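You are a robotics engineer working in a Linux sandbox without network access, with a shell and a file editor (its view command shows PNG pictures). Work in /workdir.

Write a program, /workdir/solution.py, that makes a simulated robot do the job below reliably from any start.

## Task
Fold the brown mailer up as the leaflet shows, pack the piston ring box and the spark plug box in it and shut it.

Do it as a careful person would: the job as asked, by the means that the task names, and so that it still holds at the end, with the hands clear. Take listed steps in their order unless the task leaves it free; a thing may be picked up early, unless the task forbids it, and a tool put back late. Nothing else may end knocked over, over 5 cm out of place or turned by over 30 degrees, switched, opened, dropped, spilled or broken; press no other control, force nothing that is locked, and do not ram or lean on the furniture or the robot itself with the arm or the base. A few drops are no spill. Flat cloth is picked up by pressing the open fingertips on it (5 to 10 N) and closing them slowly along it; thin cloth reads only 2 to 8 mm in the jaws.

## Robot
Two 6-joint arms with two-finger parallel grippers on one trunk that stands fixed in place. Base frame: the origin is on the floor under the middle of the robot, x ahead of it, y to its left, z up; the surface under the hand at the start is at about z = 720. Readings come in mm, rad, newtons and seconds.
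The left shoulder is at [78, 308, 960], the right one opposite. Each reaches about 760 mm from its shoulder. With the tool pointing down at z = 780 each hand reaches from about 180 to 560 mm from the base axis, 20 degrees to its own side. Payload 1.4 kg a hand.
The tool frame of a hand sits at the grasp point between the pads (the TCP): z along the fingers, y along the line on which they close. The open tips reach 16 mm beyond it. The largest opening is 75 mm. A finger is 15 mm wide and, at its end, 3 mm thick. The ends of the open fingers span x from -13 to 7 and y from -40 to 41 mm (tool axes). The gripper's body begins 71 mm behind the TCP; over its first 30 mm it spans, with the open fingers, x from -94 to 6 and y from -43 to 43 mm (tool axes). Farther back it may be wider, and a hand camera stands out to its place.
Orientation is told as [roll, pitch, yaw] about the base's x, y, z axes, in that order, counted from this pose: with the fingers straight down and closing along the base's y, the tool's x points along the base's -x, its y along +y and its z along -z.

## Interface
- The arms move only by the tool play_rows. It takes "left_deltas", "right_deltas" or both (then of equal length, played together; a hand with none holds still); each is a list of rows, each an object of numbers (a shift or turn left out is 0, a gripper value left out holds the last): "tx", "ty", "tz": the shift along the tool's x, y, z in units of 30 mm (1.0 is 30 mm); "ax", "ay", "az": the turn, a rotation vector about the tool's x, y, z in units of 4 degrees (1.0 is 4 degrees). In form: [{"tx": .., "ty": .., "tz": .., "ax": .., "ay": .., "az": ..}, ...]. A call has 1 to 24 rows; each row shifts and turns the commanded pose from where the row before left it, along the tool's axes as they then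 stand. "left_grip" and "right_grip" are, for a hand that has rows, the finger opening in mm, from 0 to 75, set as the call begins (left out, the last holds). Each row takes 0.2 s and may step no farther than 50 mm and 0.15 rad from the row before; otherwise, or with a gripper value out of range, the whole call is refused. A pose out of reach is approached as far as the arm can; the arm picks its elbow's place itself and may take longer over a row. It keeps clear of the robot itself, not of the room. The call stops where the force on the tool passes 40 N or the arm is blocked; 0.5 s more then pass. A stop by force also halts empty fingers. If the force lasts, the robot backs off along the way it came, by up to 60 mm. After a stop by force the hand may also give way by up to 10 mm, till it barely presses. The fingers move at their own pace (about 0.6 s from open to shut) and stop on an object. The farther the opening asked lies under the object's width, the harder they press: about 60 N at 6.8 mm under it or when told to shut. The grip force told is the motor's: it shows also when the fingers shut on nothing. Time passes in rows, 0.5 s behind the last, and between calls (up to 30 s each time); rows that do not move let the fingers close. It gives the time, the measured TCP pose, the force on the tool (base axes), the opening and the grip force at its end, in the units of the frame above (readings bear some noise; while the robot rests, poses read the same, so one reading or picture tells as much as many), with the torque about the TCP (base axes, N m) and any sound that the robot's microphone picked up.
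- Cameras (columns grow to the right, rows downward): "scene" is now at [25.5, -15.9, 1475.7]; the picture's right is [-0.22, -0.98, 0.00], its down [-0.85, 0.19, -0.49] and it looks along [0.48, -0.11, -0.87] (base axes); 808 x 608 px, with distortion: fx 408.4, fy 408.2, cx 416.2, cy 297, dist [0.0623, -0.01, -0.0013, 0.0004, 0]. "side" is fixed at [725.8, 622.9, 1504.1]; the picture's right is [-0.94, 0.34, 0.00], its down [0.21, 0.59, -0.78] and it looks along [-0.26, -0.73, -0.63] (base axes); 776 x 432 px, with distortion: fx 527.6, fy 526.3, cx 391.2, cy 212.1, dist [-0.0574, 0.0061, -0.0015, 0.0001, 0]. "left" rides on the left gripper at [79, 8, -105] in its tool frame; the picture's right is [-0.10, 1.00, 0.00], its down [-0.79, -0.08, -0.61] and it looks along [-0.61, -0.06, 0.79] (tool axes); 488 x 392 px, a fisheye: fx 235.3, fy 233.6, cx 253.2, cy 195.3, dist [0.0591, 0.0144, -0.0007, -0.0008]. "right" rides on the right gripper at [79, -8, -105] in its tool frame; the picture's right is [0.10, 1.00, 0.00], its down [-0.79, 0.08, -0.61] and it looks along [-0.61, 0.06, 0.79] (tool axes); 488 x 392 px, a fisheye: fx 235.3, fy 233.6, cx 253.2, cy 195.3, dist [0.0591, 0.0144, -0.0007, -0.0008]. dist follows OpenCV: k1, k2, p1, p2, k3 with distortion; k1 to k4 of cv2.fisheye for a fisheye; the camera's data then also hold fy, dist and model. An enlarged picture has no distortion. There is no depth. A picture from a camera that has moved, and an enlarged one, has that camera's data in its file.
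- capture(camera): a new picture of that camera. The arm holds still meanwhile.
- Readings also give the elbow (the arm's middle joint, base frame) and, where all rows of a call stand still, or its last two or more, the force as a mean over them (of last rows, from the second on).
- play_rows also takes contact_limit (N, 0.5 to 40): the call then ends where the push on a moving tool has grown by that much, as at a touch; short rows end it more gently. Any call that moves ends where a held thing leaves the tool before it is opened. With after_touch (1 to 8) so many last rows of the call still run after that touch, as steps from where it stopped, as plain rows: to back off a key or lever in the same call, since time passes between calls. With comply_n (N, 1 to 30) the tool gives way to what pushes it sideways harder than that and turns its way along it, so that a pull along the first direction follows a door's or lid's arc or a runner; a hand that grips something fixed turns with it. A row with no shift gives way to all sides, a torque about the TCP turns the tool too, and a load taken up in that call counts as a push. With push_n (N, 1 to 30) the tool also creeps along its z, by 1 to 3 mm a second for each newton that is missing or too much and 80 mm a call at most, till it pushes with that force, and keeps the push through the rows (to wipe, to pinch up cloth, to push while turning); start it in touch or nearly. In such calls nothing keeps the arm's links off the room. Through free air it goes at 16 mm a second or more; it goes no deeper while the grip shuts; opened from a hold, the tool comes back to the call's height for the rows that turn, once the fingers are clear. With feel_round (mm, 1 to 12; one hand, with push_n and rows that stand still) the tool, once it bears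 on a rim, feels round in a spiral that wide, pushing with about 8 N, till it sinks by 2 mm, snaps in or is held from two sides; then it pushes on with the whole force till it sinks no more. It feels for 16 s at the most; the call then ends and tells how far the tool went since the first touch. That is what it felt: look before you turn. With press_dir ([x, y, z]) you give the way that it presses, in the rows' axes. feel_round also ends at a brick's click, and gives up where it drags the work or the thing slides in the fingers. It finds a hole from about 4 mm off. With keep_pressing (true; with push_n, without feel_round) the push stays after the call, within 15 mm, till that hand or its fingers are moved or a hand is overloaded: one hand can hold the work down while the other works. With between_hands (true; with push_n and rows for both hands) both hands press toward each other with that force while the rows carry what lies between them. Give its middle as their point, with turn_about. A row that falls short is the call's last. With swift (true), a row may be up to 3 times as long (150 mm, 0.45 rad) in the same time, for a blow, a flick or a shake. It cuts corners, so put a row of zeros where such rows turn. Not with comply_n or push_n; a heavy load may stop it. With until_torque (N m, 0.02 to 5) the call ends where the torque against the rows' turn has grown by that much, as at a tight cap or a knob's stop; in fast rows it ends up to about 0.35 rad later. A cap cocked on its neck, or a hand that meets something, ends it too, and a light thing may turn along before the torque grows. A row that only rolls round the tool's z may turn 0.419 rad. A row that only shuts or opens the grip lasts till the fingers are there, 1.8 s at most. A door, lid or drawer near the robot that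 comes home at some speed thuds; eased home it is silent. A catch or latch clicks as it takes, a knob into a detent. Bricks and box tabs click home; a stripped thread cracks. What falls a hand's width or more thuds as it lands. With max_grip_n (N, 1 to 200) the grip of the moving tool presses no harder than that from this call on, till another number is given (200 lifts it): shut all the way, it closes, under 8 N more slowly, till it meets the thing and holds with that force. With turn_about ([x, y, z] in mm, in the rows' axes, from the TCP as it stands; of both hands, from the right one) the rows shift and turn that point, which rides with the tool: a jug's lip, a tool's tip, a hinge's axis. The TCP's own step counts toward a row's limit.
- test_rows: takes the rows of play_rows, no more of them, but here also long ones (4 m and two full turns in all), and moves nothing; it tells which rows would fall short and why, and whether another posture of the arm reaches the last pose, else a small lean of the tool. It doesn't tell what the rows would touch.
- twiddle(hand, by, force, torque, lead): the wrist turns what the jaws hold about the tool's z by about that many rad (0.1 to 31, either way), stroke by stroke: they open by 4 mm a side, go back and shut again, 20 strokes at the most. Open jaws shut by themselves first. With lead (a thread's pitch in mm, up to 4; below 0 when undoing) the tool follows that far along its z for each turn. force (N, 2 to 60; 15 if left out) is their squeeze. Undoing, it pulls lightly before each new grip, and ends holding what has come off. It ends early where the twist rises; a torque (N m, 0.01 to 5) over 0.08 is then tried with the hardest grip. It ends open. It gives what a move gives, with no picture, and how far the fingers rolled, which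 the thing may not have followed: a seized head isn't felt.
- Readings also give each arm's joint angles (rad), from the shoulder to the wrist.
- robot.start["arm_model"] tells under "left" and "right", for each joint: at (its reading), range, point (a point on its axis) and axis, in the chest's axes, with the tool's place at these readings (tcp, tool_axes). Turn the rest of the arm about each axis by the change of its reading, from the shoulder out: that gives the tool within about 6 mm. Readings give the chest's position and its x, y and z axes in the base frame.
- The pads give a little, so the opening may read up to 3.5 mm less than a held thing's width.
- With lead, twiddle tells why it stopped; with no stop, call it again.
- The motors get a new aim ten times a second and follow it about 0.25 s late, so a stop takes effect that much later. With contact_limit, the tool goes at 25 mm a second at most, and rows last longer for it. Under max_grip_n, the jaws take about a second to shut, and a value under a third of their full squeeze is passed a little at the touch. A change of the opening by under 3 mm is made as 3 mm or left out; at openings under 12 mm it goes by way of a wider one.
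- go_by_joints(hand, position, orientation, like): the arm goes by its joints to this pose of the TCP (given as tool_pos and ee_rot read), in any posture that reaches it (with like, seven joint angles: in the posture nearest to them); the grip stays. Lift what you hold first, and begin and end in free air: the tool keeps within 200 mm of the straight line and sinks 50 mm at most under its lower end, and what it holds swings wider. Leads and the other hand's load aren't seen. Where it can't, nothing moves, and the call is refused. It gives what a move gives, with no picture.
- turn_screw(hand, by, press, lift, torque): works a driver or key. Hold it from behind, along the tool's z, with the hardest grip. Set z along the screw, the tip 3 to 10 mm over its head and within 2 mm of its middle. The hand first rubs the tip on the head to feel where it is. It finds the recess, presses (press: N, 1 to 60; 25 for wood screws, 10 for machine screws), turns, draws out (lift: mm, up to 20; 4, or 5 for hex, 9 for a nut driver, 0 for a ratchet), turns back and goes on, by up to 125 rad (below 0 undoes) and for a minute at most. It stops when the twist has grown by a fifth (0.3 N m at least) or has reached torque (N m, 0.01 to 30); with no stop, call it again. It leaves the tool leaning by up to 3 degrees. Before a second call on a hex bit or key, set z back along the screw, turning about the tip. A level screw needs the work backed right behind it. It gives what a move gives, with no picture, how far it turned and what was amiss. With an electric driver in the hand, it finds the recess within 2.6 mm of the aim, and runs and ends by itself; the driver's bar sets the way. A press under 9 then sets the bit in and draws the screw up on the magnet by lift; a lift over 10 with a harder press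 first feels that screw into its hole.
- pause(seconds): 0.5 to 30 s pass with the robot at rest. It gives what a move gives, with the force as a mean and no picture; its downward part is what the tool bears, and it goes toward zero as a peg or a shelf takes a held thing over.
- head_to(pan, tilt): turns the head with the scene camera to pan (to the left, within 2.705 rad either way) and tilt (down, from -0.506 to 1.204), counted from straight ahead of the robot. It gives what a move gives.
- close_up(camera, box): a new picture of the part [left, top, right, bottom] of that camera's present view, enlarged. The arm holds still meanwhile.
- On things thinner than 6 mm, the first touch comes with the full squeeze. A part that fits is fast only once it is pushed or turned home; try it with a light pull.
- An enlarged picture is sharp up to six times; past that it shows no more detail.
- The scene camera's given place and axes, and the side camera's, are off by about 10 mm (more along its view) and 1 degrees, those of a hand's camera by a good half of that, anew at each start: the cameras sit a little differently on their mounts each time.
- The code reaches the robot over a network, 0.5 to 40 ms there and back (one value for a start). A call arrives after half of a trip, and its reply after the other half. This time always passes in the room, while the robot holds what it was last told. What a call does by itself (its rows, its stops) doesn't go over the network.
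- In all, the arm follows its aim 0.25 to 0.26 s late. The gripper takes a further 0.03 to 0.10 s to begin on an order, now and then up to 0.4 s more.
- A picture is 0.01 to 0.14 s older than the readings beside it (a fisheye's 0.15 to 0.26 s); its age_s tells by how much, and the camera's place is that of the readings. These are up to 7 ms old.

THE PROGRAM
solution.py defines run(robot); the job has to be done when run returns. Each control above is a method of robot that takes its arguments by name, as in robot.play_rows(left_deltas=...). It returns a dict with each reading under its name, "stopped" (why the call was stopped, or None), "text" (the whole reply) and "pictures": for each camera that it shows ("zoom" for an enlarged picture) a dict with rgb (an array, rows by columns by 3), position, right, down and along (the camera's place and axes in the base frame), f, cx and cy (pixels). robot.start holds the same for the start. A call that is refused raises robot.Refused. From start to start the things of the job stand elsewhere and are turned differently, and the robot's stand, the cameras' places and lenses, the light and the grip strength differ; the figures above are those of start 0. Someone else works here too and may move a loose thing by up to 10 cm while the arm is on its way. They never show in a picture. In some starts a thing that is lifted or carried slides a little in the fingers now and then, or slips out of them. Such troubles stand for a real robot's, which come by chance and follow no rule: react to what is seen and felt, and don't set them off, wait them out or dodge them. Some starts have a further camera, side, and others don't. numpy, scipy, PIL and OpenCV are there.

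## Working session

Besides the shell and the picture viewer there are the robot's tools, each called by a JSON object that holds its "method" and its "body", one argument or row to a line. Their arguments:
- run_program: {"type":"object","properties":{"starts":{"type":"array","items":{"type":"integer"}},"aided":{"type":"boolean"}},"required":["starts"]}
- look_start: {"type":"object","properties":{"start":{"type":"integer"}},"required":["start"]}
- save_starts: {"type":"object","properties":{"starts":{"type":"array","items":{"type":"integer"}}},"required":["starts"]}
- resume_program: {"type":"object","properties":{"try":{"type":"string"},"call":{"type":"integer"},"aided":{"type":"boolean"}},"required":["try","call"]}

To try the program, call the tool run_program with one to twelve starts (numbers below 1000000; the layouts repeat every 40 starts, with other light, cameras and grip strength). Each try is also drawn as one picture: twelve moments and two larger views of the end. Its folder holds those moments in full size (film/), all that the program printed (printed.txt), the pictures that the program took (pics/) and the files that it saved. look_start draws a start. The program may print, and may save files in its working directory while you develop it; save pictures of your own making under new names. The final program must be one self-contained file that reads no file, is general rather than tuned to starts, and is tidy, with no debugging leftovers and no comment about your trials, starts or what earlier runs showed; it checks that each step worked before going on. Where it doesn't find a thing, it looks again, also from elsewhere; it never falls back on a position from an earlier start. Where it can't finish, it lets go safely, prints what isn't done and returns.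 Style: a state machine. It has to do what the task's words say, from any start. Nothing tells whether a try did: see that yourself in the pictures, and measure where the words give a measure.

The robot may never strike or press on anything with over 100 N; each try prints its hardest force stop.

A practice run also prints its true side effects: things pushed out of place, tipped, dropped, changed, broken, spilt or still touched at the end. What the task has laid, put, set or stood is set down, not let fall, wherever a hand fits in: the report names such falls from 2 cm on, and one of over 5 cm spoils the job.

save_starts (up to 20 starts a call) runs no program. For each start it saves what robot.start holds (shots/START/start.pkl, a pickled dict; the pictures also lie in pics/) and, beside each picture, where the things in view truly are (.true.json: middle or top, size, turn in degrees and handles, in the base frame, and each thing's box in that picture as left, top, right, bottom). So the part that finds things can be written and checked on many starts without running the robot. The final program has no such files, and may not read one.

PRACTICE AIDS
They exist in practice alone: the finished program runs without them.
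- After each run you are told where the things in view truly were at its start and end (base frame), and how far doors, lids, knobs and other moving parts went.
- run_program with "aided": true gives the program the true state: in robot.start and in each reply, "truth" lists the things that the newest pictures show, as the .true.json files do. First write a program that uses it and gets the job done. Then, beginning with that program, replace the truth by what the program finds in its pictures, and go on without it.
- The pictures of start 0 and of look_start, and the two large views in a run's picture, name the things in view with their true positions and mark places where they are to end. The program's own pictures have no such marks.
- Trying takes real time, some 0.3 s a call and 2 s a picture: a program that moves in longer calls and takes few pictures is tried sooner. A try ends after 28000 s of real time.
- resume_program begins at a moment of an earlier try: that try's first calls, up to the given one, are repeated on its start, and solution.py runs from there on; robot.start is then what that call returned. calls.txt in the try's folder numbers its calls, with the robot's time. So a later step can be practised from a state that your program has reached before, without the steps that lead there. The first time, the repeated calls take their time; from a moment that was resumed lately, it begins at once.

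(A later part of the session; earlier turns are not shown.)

```bash
cd /workdir; g(){ awk -v a=$2 -v b=$3 '{n=substr($1,2)+0} n>=a&&n<=b' runs/077_start$1/log.txt | sed 's/| lead.*//' | sed 's/  */ /g' | cut -c1-170; }; echo 9; g 9 99 106; g 9 123 127; echo 12; g 12 112 122; g 12 190 198; echo 20; g 20 119 127; g 20 204 208; echo ok20; g 20 144 153
```

```text
9
[99] l n12 goal [-150. 79. 22.] ff [0. 0. 0.] miss [ 0.6 -0.6 -1.8] rot [ 0. -0.2 -0.2] F [ 0.3 -0.7 1.1] g 30.0 0.2 
[100] sight l 0.85 corr [0.3 0.1 1.2]
[101] l n2 goal [-136. 79. 4.5] ff [0. 0. 0.] miss [-0.9 0.6 -2.9] rot [-0.2 0.1 0. ] F [-0.8 1. 0.5] g 30.0 0.1 
[102] l n1 goal [-136. 79. 4.5] ff [0. 0. 0.] miss [-0.3 2.9 1.2] rot [-0.1 0. 0.5] F [-0.2 -2.4 0.2] g 30.0 0.1 
[103] l n1 goal [-136. 79. 4.5] ff [0. 0. 0.] miss [-0.8 1.7 1.6] rot [-0. 0. 0.1] F [ 0.5 -1.4 1.4] g 30.0 0.1 
[104] l n1 goal [-136. 79. 4.5] ff [0. 0. 0.] miss [ 1.3 -2.3 0.1] rot [-0.1 0. -0.1] F [-0.7 -2.6 0.7] g 30.0 0.1 
[105] l n6 goal [-104.2 79. 15.6] ff [0. 0. 0.] miss [0.9 3. 1.6] rot [ 0.4 0.1 -0.2] F [-1.3 -0.2 -0.8] g 30.0 0.4 
[106] l n2 goal [-104.2 79. 15.6] ff [0. 0. 0.] miss [1.5 2. 0.3] rot [ 0.5 -0.3 0.1] F [-0. -0.8 -0.2] g 2.2 51.6 
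[123] l n12 goal [-150. 79. 22.] ff [0. 0. 0.] miss [ 1.4 -0.7 0.2] rot [ 0. -0.4 -0.1] F [ 0.7 -3.1 0.3] g 30.0 0.0 
[124] sight l 0.86 corr [ 0.7 -0.1 1.7]
[125] l n2 goal [-136. 79. 4.5] ff [0. 0. 0.] miss [1. 0.5 0. ] rot [-0.1 -0. 0.1] F [-0.7 1. 0.1] g 30.0 0.0 
[126] l n6 goal [-104.2 79. 15.6] ff [0. 0. 0.] miss [0.7 3.3 1.8] rot [ 0.7 -0. 0.2] F [ 0.3 -1.7 0.5] g 30.0 0.1 
[127] l n2 goal [-104.2 79. 15.6] ff [0. 0. 0.] miss [0.6 2.3 0.7] rot [ 0.9 0.2 -0.1] F [ 1.3 -0.2 0.2] g 2.2 52.6 
12
[112] l n12 goal [-150. 79. 22.] ff [0. 0. 0.] miss [ 2.1 -1.8 -0.1] rot [-0.5 -0.4 -0.2] F [ 1.1 -1.7 0.2] g 30.0 0.0 
[113] sight l 0.85 corr [0. 1.4 0.7]
[114] l n2 goal [-136. 79. 4.5] ff [0. 0. 0.] miss [ 0.4 -1.3 -0.3] rot [-0.4 -0.3 -0. ] F [-1.3 -0.7 0.4] g 30.0 0.1 
[115] l n1 goal [-136. 79. 4.5] ff [0. 0. 0.] miss [-0.5 0.9 0.5] rot [ 0.6 0.2 -0. ] F [ 0.2 -4. 1.9] g 30.0 0.0 
[116] l n1 goal [-136. 79. 4.5] ff [0. 0. 0.] miss [-0.2 -0.7 1.7] rot [-0.1 0. -0.2] F [-1.3 2.4 -1.3] g 30.0 0.1 
[117] l n1 goal [-136. 79. 4.5] ff [0. 0. 0.] miss [ 1. 1. -0.8] rot [-0.4 -0.4 0.6] F [-0.3 0.7 -1.5] g 30.0 0.0 
[118] l n6 goal [-104.2 79. 15.6] ff [0. 0. 0.] miss [0.9 1. 0.9] rot [0.1 0.2 0. ] F [-2. 4.5 -1.3] g 30.0 0.2 
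[119] l n2 goal [-104.2 79. 15.6] ff [0. 0. 0.] miss [0.8 2.4 1.2] rot [ 0.4 0.5 -0.1] F [-1. 2.6 0.8] g 3.1 6.5 
[120] l n16 goal [-104.2 36.3 29.9] ff [0. 0. 0.] miss [-0.1 -5.8 -1.7] rot [ 1.4 3.1 -3.1] F [-1.2 5.1 -5. ] g 2.4 59.5 
[122] l n8 goal [-104.2 60.1 31.7] ff [0. 0. 0.] miss [ 3.2 11.4 2.8] rot [-13.6 -7.2 4.2] F [ 0.2 -0.5 0.9] g 2.1 60.5 
[190] l n13 goal [-150. -79. 22.] ff [0. 0. 0.] miss [ 0.8 -0.4 1.3] rot [-0.2 -0.3 0.1] F [ 0.8 -0.8 0.8] g 30.0 0.1 
[191] sight l 0.63 corr [ 0.6 -3.1 -1.1]
[192] l n2 goal [-136. -79. 4.5] ff [0. 0. 0.] miss [-0.5 0.4 -1.2] rot [ 0.1 -0. -0.2] F [-0.3 0.6 1.9] g 30.0 0.0 
[193] l n1 goal [-136. -79. 4.5] ff [0. 0. 0.] miss [-0.4 0.2 2. ] rot [-0.5 -0.1 0.8] F [-1. 0.6 0.1] g 30.0 0.1 
[194] l n1 goal [-136. -79. 4.5] ff [0. 0. 0.] miss [ 0.8 -3.5 -0.7] rot [-0.7 0.1 -0.1] F [-0.5 0.6 -1.3] g 30.0 0.1 
[195] l n1 goal [-136. -79. 4.5] ff [0. 0. 0.] miss [0.9 2.7 0.1] rot [ 0.1 -0. 0. ] F [-0.4 0.9 -1.1] g 30.0 0.0 
[196] l n6 goal [-104.2 -79. 15.6] ff [0. 0. 0.] miss [0.7 2.6 0.3] rot [0.8 0.2 0.1] F [ 0.5 -0.5 -0.9] g 30.0 0.1 
[197] l n2 goal [-104.2 -79. 15.6] ff [0. 0. 0.] miss [0.3 2.8 0.1] rot [ 1. 0.2 -0.1] F [-0.2 0.6 0.4] g 3.4 8.2 
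[198] l n16 goal [-104.2 -36.3 29.9] ff [0. 0. 0.] miss [ 0.2 37.7 -0.1] rot [-50. 23. 14.9] F [-0.5 0.6 0.9] g 2.2 53.0 
20
[119] r n11 goal [150. 79. 22.] ff [0. 0. 0.] miss [-0.1 1.6 -0.2] rot [ 0.2 0.1 -0.1] F [-2.9 -4. 1.8] g 30.0 0.0 
[120] sight r 0.87 corr [-1.3 -0.2 1.4]
[121] r n2 goal [136. 79. 4.5] ff [0. 0. 0.] miss [-1.2 0.5 -0.8] rot [-0.4 0.2 -0.1] F [ 0.3 -1.4 1. ] g 30.0 0.0 
[122] r n1 goal [136. 79. 4.5] ff [0. 0. 0.] miss [ 0. 0.1 -0.9] rot [0.5 0.1 0.3] F [-1.7 -4.3 1.7] g 30.0 0.0 
[123] r n1 goal [136. 79. 4.5] ff [0. 0. 0.] miss [ 0. -1. 0.1] rot [-1. -0.2 -0.5] F [ 0.5 2.7 -1.5] g 30.0 0.1 
[124] r n1 goal [136. 79. 4.5] ff [0. 0. 0.] miss [-0. 1.8 -0.7] rot [0.4 0.2 0. ] F [ 1.2 2.2 -1.1] g 30.0 0.1 
[125] r n5 goal [104.2 79. 15.6] ff [0. 0. 0.] miss [-0.3 1.2 2.5] rot [ 0.2 -0.2 0.2] F [ 0.7 -0.2 -0.6] g 30.0 0.0 
[126] r n2 goal [104.2 79. 15.6] ff [0. 0. 0.] miss [0.8 1.5 1.8] rot [ 0. -0.6 0.1] F [ 1.1 -1.3 0.3] g 2.1 50.9 
[127] r n16 goal [104.2 36.3 29.9] ff [0. 0. 0.] miss [ -0.7 -39.9 12.5] rot [ 61.9 -25.4 22.9] F [-0.9 -0.1 -0.4] g 2.1 51.0 
[204] l n13 goal [-150. -79. 22.] ff [0. 0. 0.] miss [0.9 0.2 1. ] rot [-0.4 -0.1 -0.2] F [-0.3 -0.6 1. ] g 30.0 0.0 
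[205] sight l 0.66 corr [ 0.1 -5.1 -1.1]
[206] l n2 goal [-136. -79. 4.5] ff [0. 0. 0.] miss [ 0.5 1. -0.1] rot [0.1 0.3 0.1] F [-1.1 -0.6 1.8] g 30.0 0.1 
[207] l n6 goal [-104.2 -79. 15.6] ff [0. 0. 0.] miss [1.6 2.8 2.1] rot [0.5 0. 0. ] F [-0.9 -1.3 -0.2] g 30.0 0.0 
[208] l n2 goal [-104.2 -79. 15.6] ff [0. 0. 0.] miss [0.5 1.7 0.7] rot [0.3 0.4 0.2] F [ 0.2 -0.4 0.1] g 2.1 50.9 
ok20
[144] r n14 goal [150. 79. 22.] ff [0. 0. 0.] miss [ 0.3 -0.8 -0.8] rot [-0. 0.3 -0.3] F [-0.9 -0.8 0.9] g 30.2 0.1 
[145] sight r 0.86 corr [-0.8 -0.2 1.2]
[146] r n2 goal [136. 79. 4.5] ff [0. 0. 0.] miss [ 0.2 -0.5 0.2] rot [-0.5 0.3 -0.1] F [ 0.6 -0.3 1.3] g 30.2 0.1 
[147] r n6 goal [104.2 79. 15.6] ff [0. 0. 0.] miss [-0.2 1.5 2.1] rot [ 0.3 -0.1 0.1] F [ 2.5 3.1 -1.9] g 30.2 0.3 
[148] r n2 goal [104.2 79. 15.6] ff [0. 0. 0.] miss [0.1 1.9 1.6] rot [-0.1 -0.2 0.2] F [ 1.4 -0.7 0. ] g 2.1 50.9 
[149] r n16 goal [104.2 36.3 29.9] ff [0. 0. 0.] miss [-5.7 2.2 4.7] rot [1.5 0.3 1.9] F [ 0.9 2.6 -3.5] g 3.6 11.4 
[151] r n8 goal [104.2 60.1 31.7] ff [0. 0. 0.] miss [-3.8 5.7 2.5] rot [0.8 0.9 0. ] F [-0.4 -3.9 -0.1] g 2.7 9.1 
[152] r n2 goal [104.2 60.1 31.7] ff [0. 0. 0.] miss [-2.9 1.3 1.5] rot [0.5 0.7 0.3] F [-0.6 -2.5 0.3] g 19.7 0.2 
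[153] r n4 goal [139.3 55.1 59.4] ff [0. 0. 0.] miss [-0.8 2.3 2.5] rot [0.5 0.3 0. ] F [ 0.4 0.1 -0.6] g 19.7 0.1 
```

```bash
cd /workdir; sed -n '104,107p;126,127p' runs/077_start9/calls.txt | cut -c1-250; sed -n '120,122p;196,198p' runs/077_start12/calls.txt | cut -c1-250
```

```text
104 182.0 s play_rows
105 183.8 s play_rows
106 185.5 s play_rows
107 186.7 s play_rows
126 220.3 s play_rows
127 222.2 s play_rows
120 195.7 s play_rows
121 201.2 s pause
122 203.3 s play_rows
196 350.1 s play_rows
197 351.2 s play_rows
198 353.1 s play_rows
```

```bash
cd /workdir; ls; wc -l src/*.py
```

```text
dev
pics
runs
shots
solution.py
src
src_ctx11
start0
view
  299 src/p1_arm.py
  178 src/p2_mailer.py
  456 src/p3_sight.py
  317 src/p4_motion.py
  785 src/p5_job.py
 2035 total
```

```bash
cd /workdir; cat src/p5_job.py | head -520
```

```text
# ------------------------------------------------------------------ the job

STAGES = ("back_wall", "front_wall", "left_ears", "right_ears", "right_side", "left_side", "pack",
          "tuck_flap", "first_wing", "second_wing", "shut")
PATIENCE = 4            # setbacks that a stage may have
WORK_YAW = -90
HOVER = 42
TO_FRONT, TO_BACK = 270, 90
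DRAG_POINTS = [(0, 0), (0, 158), (0, 232)] + [(side * x, y) for side in (LEFT, RIGHT) for x, y in
                                              ((180, 0), (115, 0), (102, -77), (102, 77), (97, 163))]
SETTING_TIME = 12
PACKING_TILT = 38
FOLD_DEPTH, FOLD_SLANT = 36, 15
FLAP_END, FORK_GAP, ROLL_GAP = 207.8, 40, 52


@dataclass
class Stroke:
    """How the left hand pushes a panel round; the right hand does it mirrored.

    A row gives the hinge's angle, the moment it takes (N mm), the point of the blank that is touched,
    and the hand's lean there. `give` is how far the hinge itself yields along Y, in mm for each newton;
    `gain` is by which share the push grows for each mm that the hand lags.
    """
    rows: tuple
    face: int = 1
    give: float = 0.0
    gain: float = 0.0

    def spot(self, side, hinge, angles, effort=0.0, off=0.0):
        keys, *columns = np.transpose(self.rows)
        moment, x, y, toward, tilt, camera = (np.interp(angles[hinge], keys, column) for column in columns)
        point = vec(-side * x, y, 0)
        lever = np.linalg.norm(np.cross(point - PANELS[hinge].pivot, PANELS[hinge].axis))
        axes = lean(toward, tilt, camera) if side == LEFT else lean(180 - toward, tilt, 180 - camera)
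        spot = against(angles, point[:2], axes, effort * moment / lever, off, self.face)
        return replace(spot, point=spot.point + self.give * spot.force * Y)


BACK_WALL = Stroke(((20, 120, -52, 222, 35, 55, 305), (60, 120, -52, 222, 25, 62, 295), (100, 150, -52, 222, 17, 64, 287),
                    (122, 150, -52, 170, 10, 52, 280), (131, 150, -45, 100, 0, 32, 272), (140, 330, -45, 98, 0, 22, 270)))
LID_BACK = Stroke(((62, 0, -20, 232, 65, 50, 245),), face=-1)
FRONT_WALL = Stroke(((40, 160, 20, -78, 52, 31, 199), (85, 160, 20, -94, 34, 43, 217), (120, 160, 20, -94, 31, 39, 234),
                     (152, 160, 20, -94, 48, 33, 238)))
FRONT_EAR = Stroke(((0, 36, -118, -78, 0, 32, 290), (75, 36, -118, -78, 25, 27, 270), (152, 36, -118, -78, 20, 20, 270)))
BACK_EAR = Stroke(((0, 36, -118, 78, 22, 50, 255), (75, 36, -118, 78, 38, 42, 280), (152, 36, -118, 78, 82, 35, 260)))
TUCK_FLAP = Stroke(((0, 400, -15, 254, 4, 60, 267), (25, 270, -15, 254, 5, 52, 268), (45, 170, -15, 253, 5, 45, 269),
                    (90, 120, -15, 249, 22, 32, 249), (122, 110, -15, 248, 40, 30, 244)), give=1.5, gain=0.04)
LID_WING = Stroke(((0, 60, -116, 163, 0, 51, 221), (50, 60, -116, 163, 21, 49, 227), (100, 60, -116, 163, 44, 55, 171),
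                   (153, 60, -116, 163, 84, 62, 143)))
LAST_WING = Stroke(((0, 60, -116, 163, 10, 55, 215), (50, 60, -116, 163, 25, 49, 212), (100, 60, -116, 163, 40, 52, 167),
                    (153, 60, -116, 163, 58, 63, 137)), give=3)


def across_side(side, inward, backward):
    """Fingers that close across a side wall, their tips tilted toward the middle and toward the lid."""
    return about(X, backward) @ lean(outward(-side), inward, TO_FRONT)


def side_angles(side, outer, top, inner):
    return {sided(side, "outer wall"): outer, sided(side, "wall top"): top, sided(side, "inner wall"): inner}


def outward(side):
    """The bearing of one side in the mailer's frame."""
    return 0 if side == RIGHT else 180


def shovel_spot(side, angle):
    """The shut fingers under a side flap, whose end lies on them."""
    tilt, backward, force = (np.interp(angle, (20, 45, 70, 92), values) for values in
                             ((43, 40, 30, 14), (21, 20, 20, 24), (0.3, 1, 1.2, 1.2)))
    axes = across_side(side, tilt, backward)
    place, panel = on_panel(sided(side, "inner wall"), side_angles(side, angle, 0, 0), side * FLAP_END, -24)
    return Spot(place, axes, force * panel[:, 2], pad(axes, 14, -side * X) - 22 * Z)


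def roll_spot(side, top):
    """The inner finger of the open hand behind the inner wall, to push it over the ears."""
    axes = across_side(side, np.interp(top, (0, 45, 90), (14, 8, 0)), 24)
    spot = against(side_angles(side, 91, top, 0), (side * 189, -18), axes, np.interp(top, (0, 25), (1.2, 2.8)))
    return replace(spot, tip=pad(axes, ROLL_GAP, -side * X))


def hold_spot(side, x=48, z=31, slant=25):
    """The hand astride the front wall, which it keeps a little short of upright to let the inner wall pass."""
    return Spot(vec(side * x, -51.8, z), about(X, 2.5) @ lean(outward(-side), slant, outward(side)))


def astride_spot(side, x, z, down=0.0):
    return Spot(vec(side * x, np.interp(z, (10, 34), (-13, -18)), z), across_side(side, 0, 24), -down * Z)


def lid_hold_spot(side, x=66, z=86, slant=64):
    """The hand astride a flat wing, its tips on the lid and the rest of it clear of the tuck flap."""
    return Spot(vec(side * x, 51.5, z), lean(outward(-side), slant, outward(side)))


def fold_spot(side, lid, tuck, gap, down=0.0, closing=0.0):
    """The open hand over the fold between lid and tuck flap, its front finger on the flap."""
    place, _ = on_panel("tuck flap", {"back wall": 90, "lid": lid, "tuck flap": tuck}, 0, 207 + FOLD_DEPTH, -CARD / 2)
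    axes = about(X, max(0, lid + tuck / 2 - 90)) @ lean(outward(-side), FOLD_SLANT, outward(side))
    return Spot(place + 1.5 * Z, axes, down * axes[:, 2] - closing * about(X, lid)[:, 1], pad(axes, gap, -Y))


def lid_spot(side, lid, tilt, gap, closing):
    """The same hand with its back finger on the lid."""
    place, panel = on_panel("lid", {"back wall": 90, "lid": lid}, 0, 207 - FOLD_DEPTH, -CARD / 2)
    axes = about(X, tilt) @ lean(outward(-side), FOLD_SLANT, outward(side))
    return Spot(place + 1.5 * Z, axes, closing * panel[:, 2], pad(axes, gap, Y))


def pad(axes, gap, toward):
    """The end of the pad of that finger which lies toward a direction."""
    return TIP + Y * np.sign(axes[:, 1] @ toward) * gap / 2


def between(first, last, share):
    return Mailer(first.centre + (last.centre - first.centre) * share,
                  first.yaw + wrapped(last.yaw - first.yaw) * share)


class Job(Watcher):
    """The state machine: each state is a method that gives the name of the next."""

    def __init__(self, robot):
        super().__init__(robot)
        self.parcels = [Parcel("piston ring box", vec(66, 55, 16), True, -19),
                        Parcel("spark plug box", vec(85, 24, 20), False, 34)]
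        self.state, self.stage = "find", STAGES[0]
        self.target = self.pinning = None

    def run(self):
        setbacks = Counter()
        while self.state != "done":
            try:
                self.state = self.step()
            except (Setback, self.robot.Refused) as reason:
                print(f"Setback in {self.state}: {reason}")
                setbacks[self.stage] += 1
                if setbacks[self.stage] > PATIENCE:
                    return self.give_up()
                self.state = "recover"
        print("The mailer is folded, packed and shut.")

    def step(self):
        if self.state in STAGES:
            self.stage = self.state
            if not self.in_place():
                raise Setback("the mailer has wandered off")
        return getattr(self, self.state)()

    def let_go(self):
        """Sets down what is carried and draws both hands out of the work, the one that holds the mailer last."""
        for arm in sorted(self.arms.values(), key=lambda arm: arm is self.arms.get(self.pinning)):
            arm.start_over()
            if arm.goal.point[2] < BENCH + 180:
                self.set_grip(arm, min(75, arm.gap + 20))
                way = Z if arm.goal.axes[2, 2] < -0.75 else -arm.goal.axes[:, 2]
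                spots = [arm.goal.shifted(by * way) for by in (20, 40, 60, 75)]
                self.move(arm, [arm.goal, *takewhile(lambda spot: arm.margin(spot) > 0, spots)])
        self.pinning = None
        for parcel in self.parcels:
            parcel.held = False
        for arm in self.arms.values():
            self.rest(arm)
            self.go_by_joints(arm, rest_spot(arm.name))

    def recover(self):
        self.let_go()
        if self.target is None:
            return "find"
        self.look()
        self.look_at_parcels()
        return "park"

    def give_up(self):
        print("Not done:", ", ".join(STAGES[STAGES.index(self.stage):]).replace("_", " "))
        try:
            self.let_go()
        except (Setback, self.robot.Refused) as reason:
            print(f"The hands are not clear: {reason}")

    # -------------------------------------------------------------- making room

    def find(self):
        self.survey()
        places = [Mailer(vec(x, y, BENCH), WORK_YAW) for x in range(400, 470, 5) for y in range(-130, 45, 5)]
        places = [place for place in places if self.depth(place.to_base(FLOOR_CORNERS)).min() > 5]
        if not places:
            raise Setback("there is no room on the bench")
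        self.target = min(places, key=lambda place: np.hypot(3 * (place.centre[0] - 400), place.centre[1] - 10)
                          + 3 * max(0, self.depth(place.centre) - 168))
        return "park"

    def grasp_spot(self, parcel, camera, tilt):
        """The hand across a box, its tips tilted away from the camera's side."""
        point = vec(*parcel.centre[:2], BENCH + 4 + 6 * np.sin(np.radians(tilt))) - heading(camera) * tilt / 6
        return Spot(point, lean(camera + 180, tilt, camera))

    def room_over(self, arm, spot):
        return min(self.room_at(arm, where, 75) for where in (spot, spot.shifted(HOVER * Z)))

    def grasps(self, parcel, tilts, quarters=(0, 2)):
        """The ways to take a box, as (arm, camera bearing, tilt), the best first; odd quarters take it by its ends."""
        found = []
        for arm, quarter, tilt in product(self.arms.values(), quarters, tilts):
            spot = self.grasp_spot(parcel, parcel.yaw + 90 * quarter, tilt)
            room = self.room_over(arm, spot)
            if room > 0 and parcel.size[1 - quarter % 2] < 70:
                balls = arm_balls(arm.name, arm.joints_for(spot), 75)
                gaps = [other.gap_to(balls) for other in self.parcels if other.name != parcel.name]
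                gaps += [gap + 2 * CARD for gap in self.mailer.gaps_to(balls).values()]
                if min(gaps) > 0:
                    found.append((room - abs(tilt - 20) / 200 - quarter % 2 * 0.3, arm, parcel.yaw + 90 * quarter, tilt))
        return [way[1:] for way in sorted(found, key=lambda way: -way[0])]

    def lies_free(self, parcel, spare):
        """Whether a box is well on the bench and clear of the other one and of the mailer."""
        ball = parcel.ball()
        return (30 + spare < self.depth(parcel.centre) < 360 - spare
                and all(other.gap_to(ball) > 2 * spare for other in self.parcels if other.name != parcel.name)
                and min(self.mailer.gaps_to(ball).values()) > spare)

    def out_of_the_way(self, parcel, spare):
        """Whether a box leaves room for the mailer on its way to its place, and for the hands there."""
        (x, y, _), ball = self.target.from_base(parcel.centre), parcel.ball()
        return (max(y - 170, abs(x) - 295) > ball[0, 3] + spare
                and all(min(between(self.mailer, self.target, share).gaps_to(ball).values()) > 4 + spare
                        for share in np.linspace(0, 1, 5)))

    def take_parcel(self, parcel, arm, camera, tilt):
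        self.travel(arm, self.grasp_spot(parcel, camera, tilt).shifted(HOVER * Z), grip=75)
        yaw = parcel.yaw
        self.sight_parcel(arm, parcel)
        spot = self.grasp_spot(parcel, camera + wrapped(parcel.yaw - yaw, 90), tilt)
        for height in (20, 0):
            self.move(arm, [spot.shifted(height * Z)])
            self.settle(arm, 2)
        self.set_grip(arm, 0, squeeze=14)
        self.tell(arm, "gripped")
        if abs(arm.gap - abs(spot.axes[:, 1] @ about(Z, parcel.yaw)) @ parcel.size) > 8:
            raise Setback(f"the {parcel.name} is not in the fingers")
        parcel.held = True

    def carry(self, parcel, grasp, place):
        arm = grasp[0]
        self.take_parcel(parcel, *grasp)
        self.move(arm, [arm.goal.shifted(HOVER * Z)], pace=20)
        self.travel(arm, place.shifted(HOVER * Z))
        self.move(arm, [place.shifted(6 * Z)])
        self.move(arm, [replace(place, force=-2 * Z)], pace=4)
        self.set_grip(arm, 75)
        parcel.held, parcel.centre = False, vec(*place.tcp[:2], parcel.centre[2])
        self.move(arm, [place.shifted(HOVER * Z)])
        self.rest(arm)

    def pull_nearer(self, parcel):
        """Slides a box that no hand can take toward the nearer shoulder, with a fingertip on its top."""
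        def touch(tilt, camera):
            length = heading(parcel.yaw) * np.sign(heading(parcel.yaw) @ heading(home))
            point = parcel.centre + length * (parcel.size[0] - parcel.size[1]) / 3 + parcel.size[2] / 2 * Z
            return standing(point - 3 * heading(home), lean(home + 180, tilt, home + camera))

        arm = min(self.arms.values(), key=lambda arm: np.linalg.norm(parcel.centre - arm_base(arm.name)))
        home = bearing(arm_base(arm.name) - parcel.centre)
        pulls = [length * heading(home + swing) for length in (75, 50) for swing in (0, 30, -30, 55, -55)]
        pull = next((pull for pull in pulls if self.lies_free(replace(parcel, centre=parcel.centre + pull), 0)), pulls[0])
        attitude = max([(42, 0), *product((52, 62), (85, -85))], key=lambda attitude: self.room_at(
            arm, touch(*attitude).shifted(25 * Z), 0) - attitude[0] / 400)
        self.travel(arm, touch(*attitude).shifted(25 * Z), grip=0)
        self.sight_parcel(arm, parcel)
        spot = touch(*attitude)
        self.touch_down(arm, spot, 6)
        self.slide({arm: [spot.shifted(share * pull) for share in np.linspace(0, 1, 10)]})
        parcel.centre = parcel.centre + pull
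        self.rest(arm)

    def put_aside(self, parcel):
        """Takes a box out of the way to where it can be taken for packing, else to where the left hand gets at it."""
        places = [replace(parcel, centre=vec(x, y, parcel.centre[2])) for x in range(400, 720, 15) for y in range(-150, 420, 15)]
        places.sort(key=lambda place: np.linalg.norm(place.centre - arm_base("left")))
        grasps = self.grasps(parcel, (10, 20, 30, 38, 45, 51), range(4))
        final = [place for place in places if 45 < self.depth(place.centre) < 345 and self.out_of_the_way(place, 14)]
        for choice, takers in ((final, SIDES), (places, ["left"])):
            choice = list(islice((place for place in choice if self.lies_free(place, 16)), 60))
            for (arm, camera, tilt), place, swing in product(grasps, choice, (0, 35, -35, 70, -70)):
                toward = bearing(arm_base(arm.name) - place.centre) + swing
                spot, there = self.grasp_spot(place, toward, tilt), replace(place, yaw=parcel.yaw + toward - camera)
                if self.room_over(arm, spot) > 0 and all(
                        any(taker.name in takers for taker, *_ in self.grasps(replace(there, yaw=there.yaw + off), [PACKING_TILT]))
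                        for off in (-12, 12)):
                    return self.carry(parcel, (arm, camera, tilt), spot)
        self.pull_nearer(parcel)

    def park(self):
        for _ in range(8):
            in_the_way = [parcel for parcel in self.parcels if not parcel.packed
                          and not (self.out_of_the_way(parcel, 0) and self.grasps(parcel, [PACKING_TILT]))]
            if not in_the_way:
                return "drag"
            self.put_aside(min(in_the_way, key=lambda parcel: np.linalg.norm(parcel.centre - arm_base("left"))))
            self.look_at_parcels()
        raise Setback("the boxes are still in the way")

    def drag_spots(self, arm, point, swing, poses):
        """One fingertip on a point of the blank, for each of the blank's poses; the hand leans, to be soft."""
        spots = []
        for pose in poses:
            place = pose.to_base(vec(*point, CARD))
            away = bearing(place - arm_base(arm.name))
            spots.append(standing(place, lean(away + swing, 42, away + 180)))
        return spots

    def drag_holds(self, poses):
        """For both arms the spots from which they can slide the blank through the poses."""
        frames = list(panel_frames(self.mailer.angles).values())
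        points = [point for point in DRAG_POINTS if frames[panel_at(vec(*point))][0][2, 2] > 0.99
                  and min(self.depth(pose.to_base(vec(*point, 0))) for pose in poses) > 12]
        choices = []
        for arm in self.arms.values():
            holds = []
            for point, swing in product(points, (-90, -45, 0, 45, 90)):
                spots = self.drag_spots(arm, point, swing, poses)
                balls = [arm_balls(arm.name, arm.joints_for(spot), 0) for spot in spots]
                room = min(self.room_at(arm, spot, 0) for spot in spots)
                holds.append((min(room, (min(self.mailer.gaps_to(balls[0]).values()) + 5) / 10), point, swing, balls))
            choices.append(sorted(holds, key=lambda hold: -hold[0])[:20])

        def merit(pair):
            left, right = pair
            apart = min(gap_between(*balls) for balls in zip(left[3], right[3]))
            spread = np.linalg.norm(np.subtract(left[1], right[1]))
            return min(left[0], right[0], (apart - 40) / 100, (spread - 150) / 500) + spread / 5000

        if not points:
            raise Setback("the mailer cannot be slid")
        return [hold[1:3] for hold in max(product(*choices), key=merit)]

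    def slide(self, paths):
        """Fingertips that press on a thing carry it along their paths, and rise from it."""
        commands = {}
        for arm, spots in paths.items():
            pulls = [unit(new.point - old.point) * min(3.3, 1.1 * row + 1) for row, (old, new) in enumerate(zip(spots, spots[1:]))]
            commands[arm] = [arm.step_to(replace(spot, force=pull - 6 * Z)) for spot, pull in zip(spots, pulls + pulls[-1:])]
        self.play_together(commands)
        ends = {arm: arm.spot(arm.goal.tip).point * (1, 1, 0) + spots[-1].point * Z for arm, spots in paths.items()}
        self.play_together({arm: arm.follow([replace(arm.goal, point=end + up * Z, force=-down * Z)
                                             for up, down in ((0, 4), (8, 0), (30, 0))], 15) for arm, end in ends.items()})

    def slide_flat(self, poses):
        holds = zip(self.arms.values(), self.drag_holds(poses[::5]))
        paths = {arm: self.drag_spots(arm, *hold, poses) for arm, hold in holds}
        for arm, spots in paths.items():
            self.travel(arm, spots[0].shifted(HOVER * Z), grip=0)
            self.sight(arm)
        for arm, spots in paths.items():
            self.touch_down(arm, spots[0], 6)
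        self.slide(paths)

    def slide_by_wall(self, poses):
        side = max(self.arms, key=lambda side: min(
            self.room_at(self.arms[side], pose.placed(hold_spot(side)), 36) for pose in poses[::5]))
        self.hold(side, hold_spot(side))
        self.move(self.arms[side], [pose.placed(hold_spot(side)) for pose in poses])
        self.unpin()

    def in_place(self, within=32, turned=8):
        return (np.linalg.norm(self.target.centre - self.mailer.centre) < within
                and abs(wrapped(self.target.yaw - self.mailer.yaw)) < turned)

    def drag(self):
        for tries in range(5):
            flat = self.mailer.angles["front wall"] < 70
            if self.in_place(12 + 4 * tries, 3 + tries) or not flat and self.in_place():
                return self.stage
            poses = [between(self.mailer, self.target, share) for share in np.linspace(0, 1, 21)]
            (self.slide_flat if flat else self.slide_by_wall)(poses)
            self.belief.expect(PLACE, (*self.target.centre[:2], self.target.yaw), (6, 6, 3))
            self.adopt()
            for arm in self.arms.values():
                self.rest(arm)
            self.search_mailer()
            self.look()
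        raise Setback("the mailer does not get to its place")

    # -------------------------------------------------------------- strokes

    def pin(self, side, spot, gap, force=16):
        """Holds the mailer down with one hand."""
        arm = self.arms[side]
        self.unpin()
        self.make_way(self.other(arm))
        self.travel(arm, self.mailer.placed(spot.shifted(-25 * spot.axes[:, 2])), grip=gap)
        self.sight(arm)
        self.touch_down(arm, self.mailer.placed(spot), force)
        self.tell(arm, "pin")
        self.pinning = side

    def make_way(self, arm):
        side = SIDES[arm.name]
        spot = self.mailer.placed(Spot(vec(-side * 215, -20, 150), lean(0, 0, 270 - side * 20)))
        self.travel(arm, spot if self.room_at(arm, spot, arm.gap) > 0 else rest_spot(arm.name))

    def unpin(self):
        if self.pinning:
            arm, self.pinning = self.arms[self.pinning], None
            if arm.goal.point[2] < BENCH + 15:
                self.move(arm, [arm.goal.shifted(0 * Z), arm.goal.shifted(15 * Z)])
            else:
                self.move(arm, [arm.goal.shifted(0 * Z)])
                self.set_grip(arm, 24)
                self.move(arm, [arm.goal.shifted(48 * Z if arm.goal.point[2] < BENCH + HEIGHT else -80 * arm.goal.axes[:, 2])])

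    def catch_edge(self, arm, spot, out, push):
        """Lands the outer finger beside an edge of the flat card and presses its pad on that edge."""
        landing = spot.shifted(4.5 * out)
        self.travel(arm, self.mailer.placed(landing.shifted(30 * Z)), grip=FORK_GAP)
        self.sight(arm)
        self.work(arm, [landing.shifted(7 * Z)])
        self.settle(arm)
        self.work(arm, [replace(landing, force=-4 * Z)], pace=2.5)
        self.work(arm, [replace(spot, force=-down * Z - push * out) for down in (4, 3, 2, 1)], pace=2)

    def lift_ear(self, side, ear, y, push):
        """Friction carries the ear's edge up with the pad that presses on it."""
        axes, point, out, path = lean(outward(-side), 10, TO_FRONT), (side * (EAR_HINGE + EAR_LENGTH), y), side * X, []
        tip = pad(axes, FORK_GAP, out)
        self.catch_edge(self.arms[side], Spot(vec(*point, 0), axes, tip=tip), out, push)
        for angle in steps(0, 42, 6):
            place, panel = on_panel(ear, {**self.mailer.angles, ear: angle}, *point)
            path.append(Spot(place - Z, axes, panel @ (0.8 * min(1, angle / 15) * Z - push * out), tip))
        self.work(self.arms[side], path, pace=5)
        self.work(self.arms[side], [path[-1].shifted(0 * Z), path[-1].shifted(18 * out)])
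        self.expect({ear: 17})
        self.look()

    def drive(self, arm, path, angles, effort, gain, **options):
        """Follows path(angle, effort) and pushes the harder the more the hand lags; gives the effort that it took."""
        for piece in np.array_split(angles, max(1, len(angles) // 2 * (gain > 0))):
            for _ in range(4):
                self.work(arm, [path(angle, effort) for angle in piece], pace=14, **options)
                lag, piece, options = gain * arm.miss() @ unit(arm.goal.force), piece[-1:], {}
                effort = np.clip(effort + lag, effort / 1.5, 2.2)
                if lag < 0.22:
                    break
        return effort

    def push(self, side, hinge, stroke, aim, goal, effort):
        """Pushes a panel on to `aim`, from where its hinge springs back to about `goal`."""
        def spot(angle, effort=0.0, off=0.0):
            return stroke.spot(side, hinge, {**self.mailer.angles, hinge: angle}, effort, off)

        arm, now = self.arms[side], self.mailer.angles[hinge]
        first = spot(now, off=10)
        self.travel(arm, self.mailer.placed(first.shifted(-35 * first.axes[:, 2])), grip=0)
        self.sight(arm)
        self.work(arm, [first])
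        self.settle(arm, 2.5)
        effort = self.drive(arm, lambda angle, effort: spot(angle, effort * min(1, (angle - now) / 40)),
                            steps(now, aim, 6), effort, stroke.gain)
        self.tell(arm, "pushed")
        self.peek("pushed")
        if aim > goal + 20:
            self.call("pause", seconds=SETTING_TIME)
        last = spot(goal, off=10)
        self.work(arm, [spot(angle, 0.4 * effort * (angle == aim)) for angle in steps(aim, goal, 8)]
                  + [last, last.shifted(-35 * last.axes[:, 2])], pace=16)
        self.expect({hinge: (2 * goal + now) / 3}, 8 + abs(goal - now) / 4)
        self.look()

    def crease(self, side, hinge, stroke, enough):
        """Folds a panel far over, so that it stays about square."""
        for effort in (1, 1.3):
            if self.mailer.angles[hinge] < enough:
                self.push(side, hinge, stroke, stroke.rows[-1][0], 88, effort)
        if self.mailer.angles[hinge] < enough - 12:
            raise Setback(f"the {hinge} springs back")

    # -------------------------------------------------------------- folding

    def ear_hold(self, wall, side, wall_angle, ear_angle, swivel):
        """The hand astride an ear, its fingers turned by `swivel` toward the wall's foot."""
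        end = 1 if wall == "back wall" else -1
        ear = sided(side, wall.replace("wall", "ear"))
        place, axes = on_panel(ear, {wall: wall_angle, ear: ear_angle}, side * (EAR_HINGE + 26), end * 79)
        swivelled = axes @ about(Z, end * side * swivel)
        return Spot(place, np.c_[-swivelled[:, 1], side * swivelled[:, 2], -side * swivelled[:, 0]])

    def raise_wall(self, wall, side):
        """An ear, lifted a little, is the handle by which a flat wall is bent up."""
        def hold(angle):
            return self.ear_hold(wall, side, angle, 33, np.interp(angle, [10, 45, 88], [0, 21, 38]))

        arm, end = self.arms[side], 1 if wall == "back wall" else -1
        ear = sided(side, wall.replace("wall", "ear"))
        self.pin(-side, standing(vec(0, 5 * end, CARD), lean(90 - 60 * side, 28, outward(-side))), 0, 20)
        for push in (3.6, 4.4, 3.0):
            if self.mailer.angles[ear] < 10:
                self.lift_ear(side, ear, end * 75, push)
        if self.mailer.angles[ear] < 10:
            raise Setback(f"the {ear} does not come up")
        gap, axes = 30, self.ear_hold(wall, side, 0, 30, 0).axes
        under = [Spot(vec(side * x, end * 79, z), axes, tip=pad(axes, gap, -Z)) for x, z in ((150, 22), (136, 4.5), (112, 4.5))]
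        self.travel(arm, self.mailer.placed(under[0]), grip=gap)
        self.sight(arm)
        self.work(arm, under[1:2])
        self.settle(arm)
        self.work(arm, under[2:] + [hold(0)], pace=6)
        self.set_grip(arm, 2)
        self.work(arm, [hold(angle) for angle in steps(0, 90, 6)], pace=8)
        self.call("pause", seconds=5)
        self.work(arm, [hold(angle) for angle in steps(90, 46, 8)], pace=8)
        self.set_grip(arm, 20)
        self.work(arm, [hold(46).shifted(-45 * hold(46).axes[:, 2])])
        self.expect({wall: 36, ear: 20})
        self.look()
        if self.mailer.angles[wall] < 25:
            raise Setback(f"the {wall} has not come up")
```

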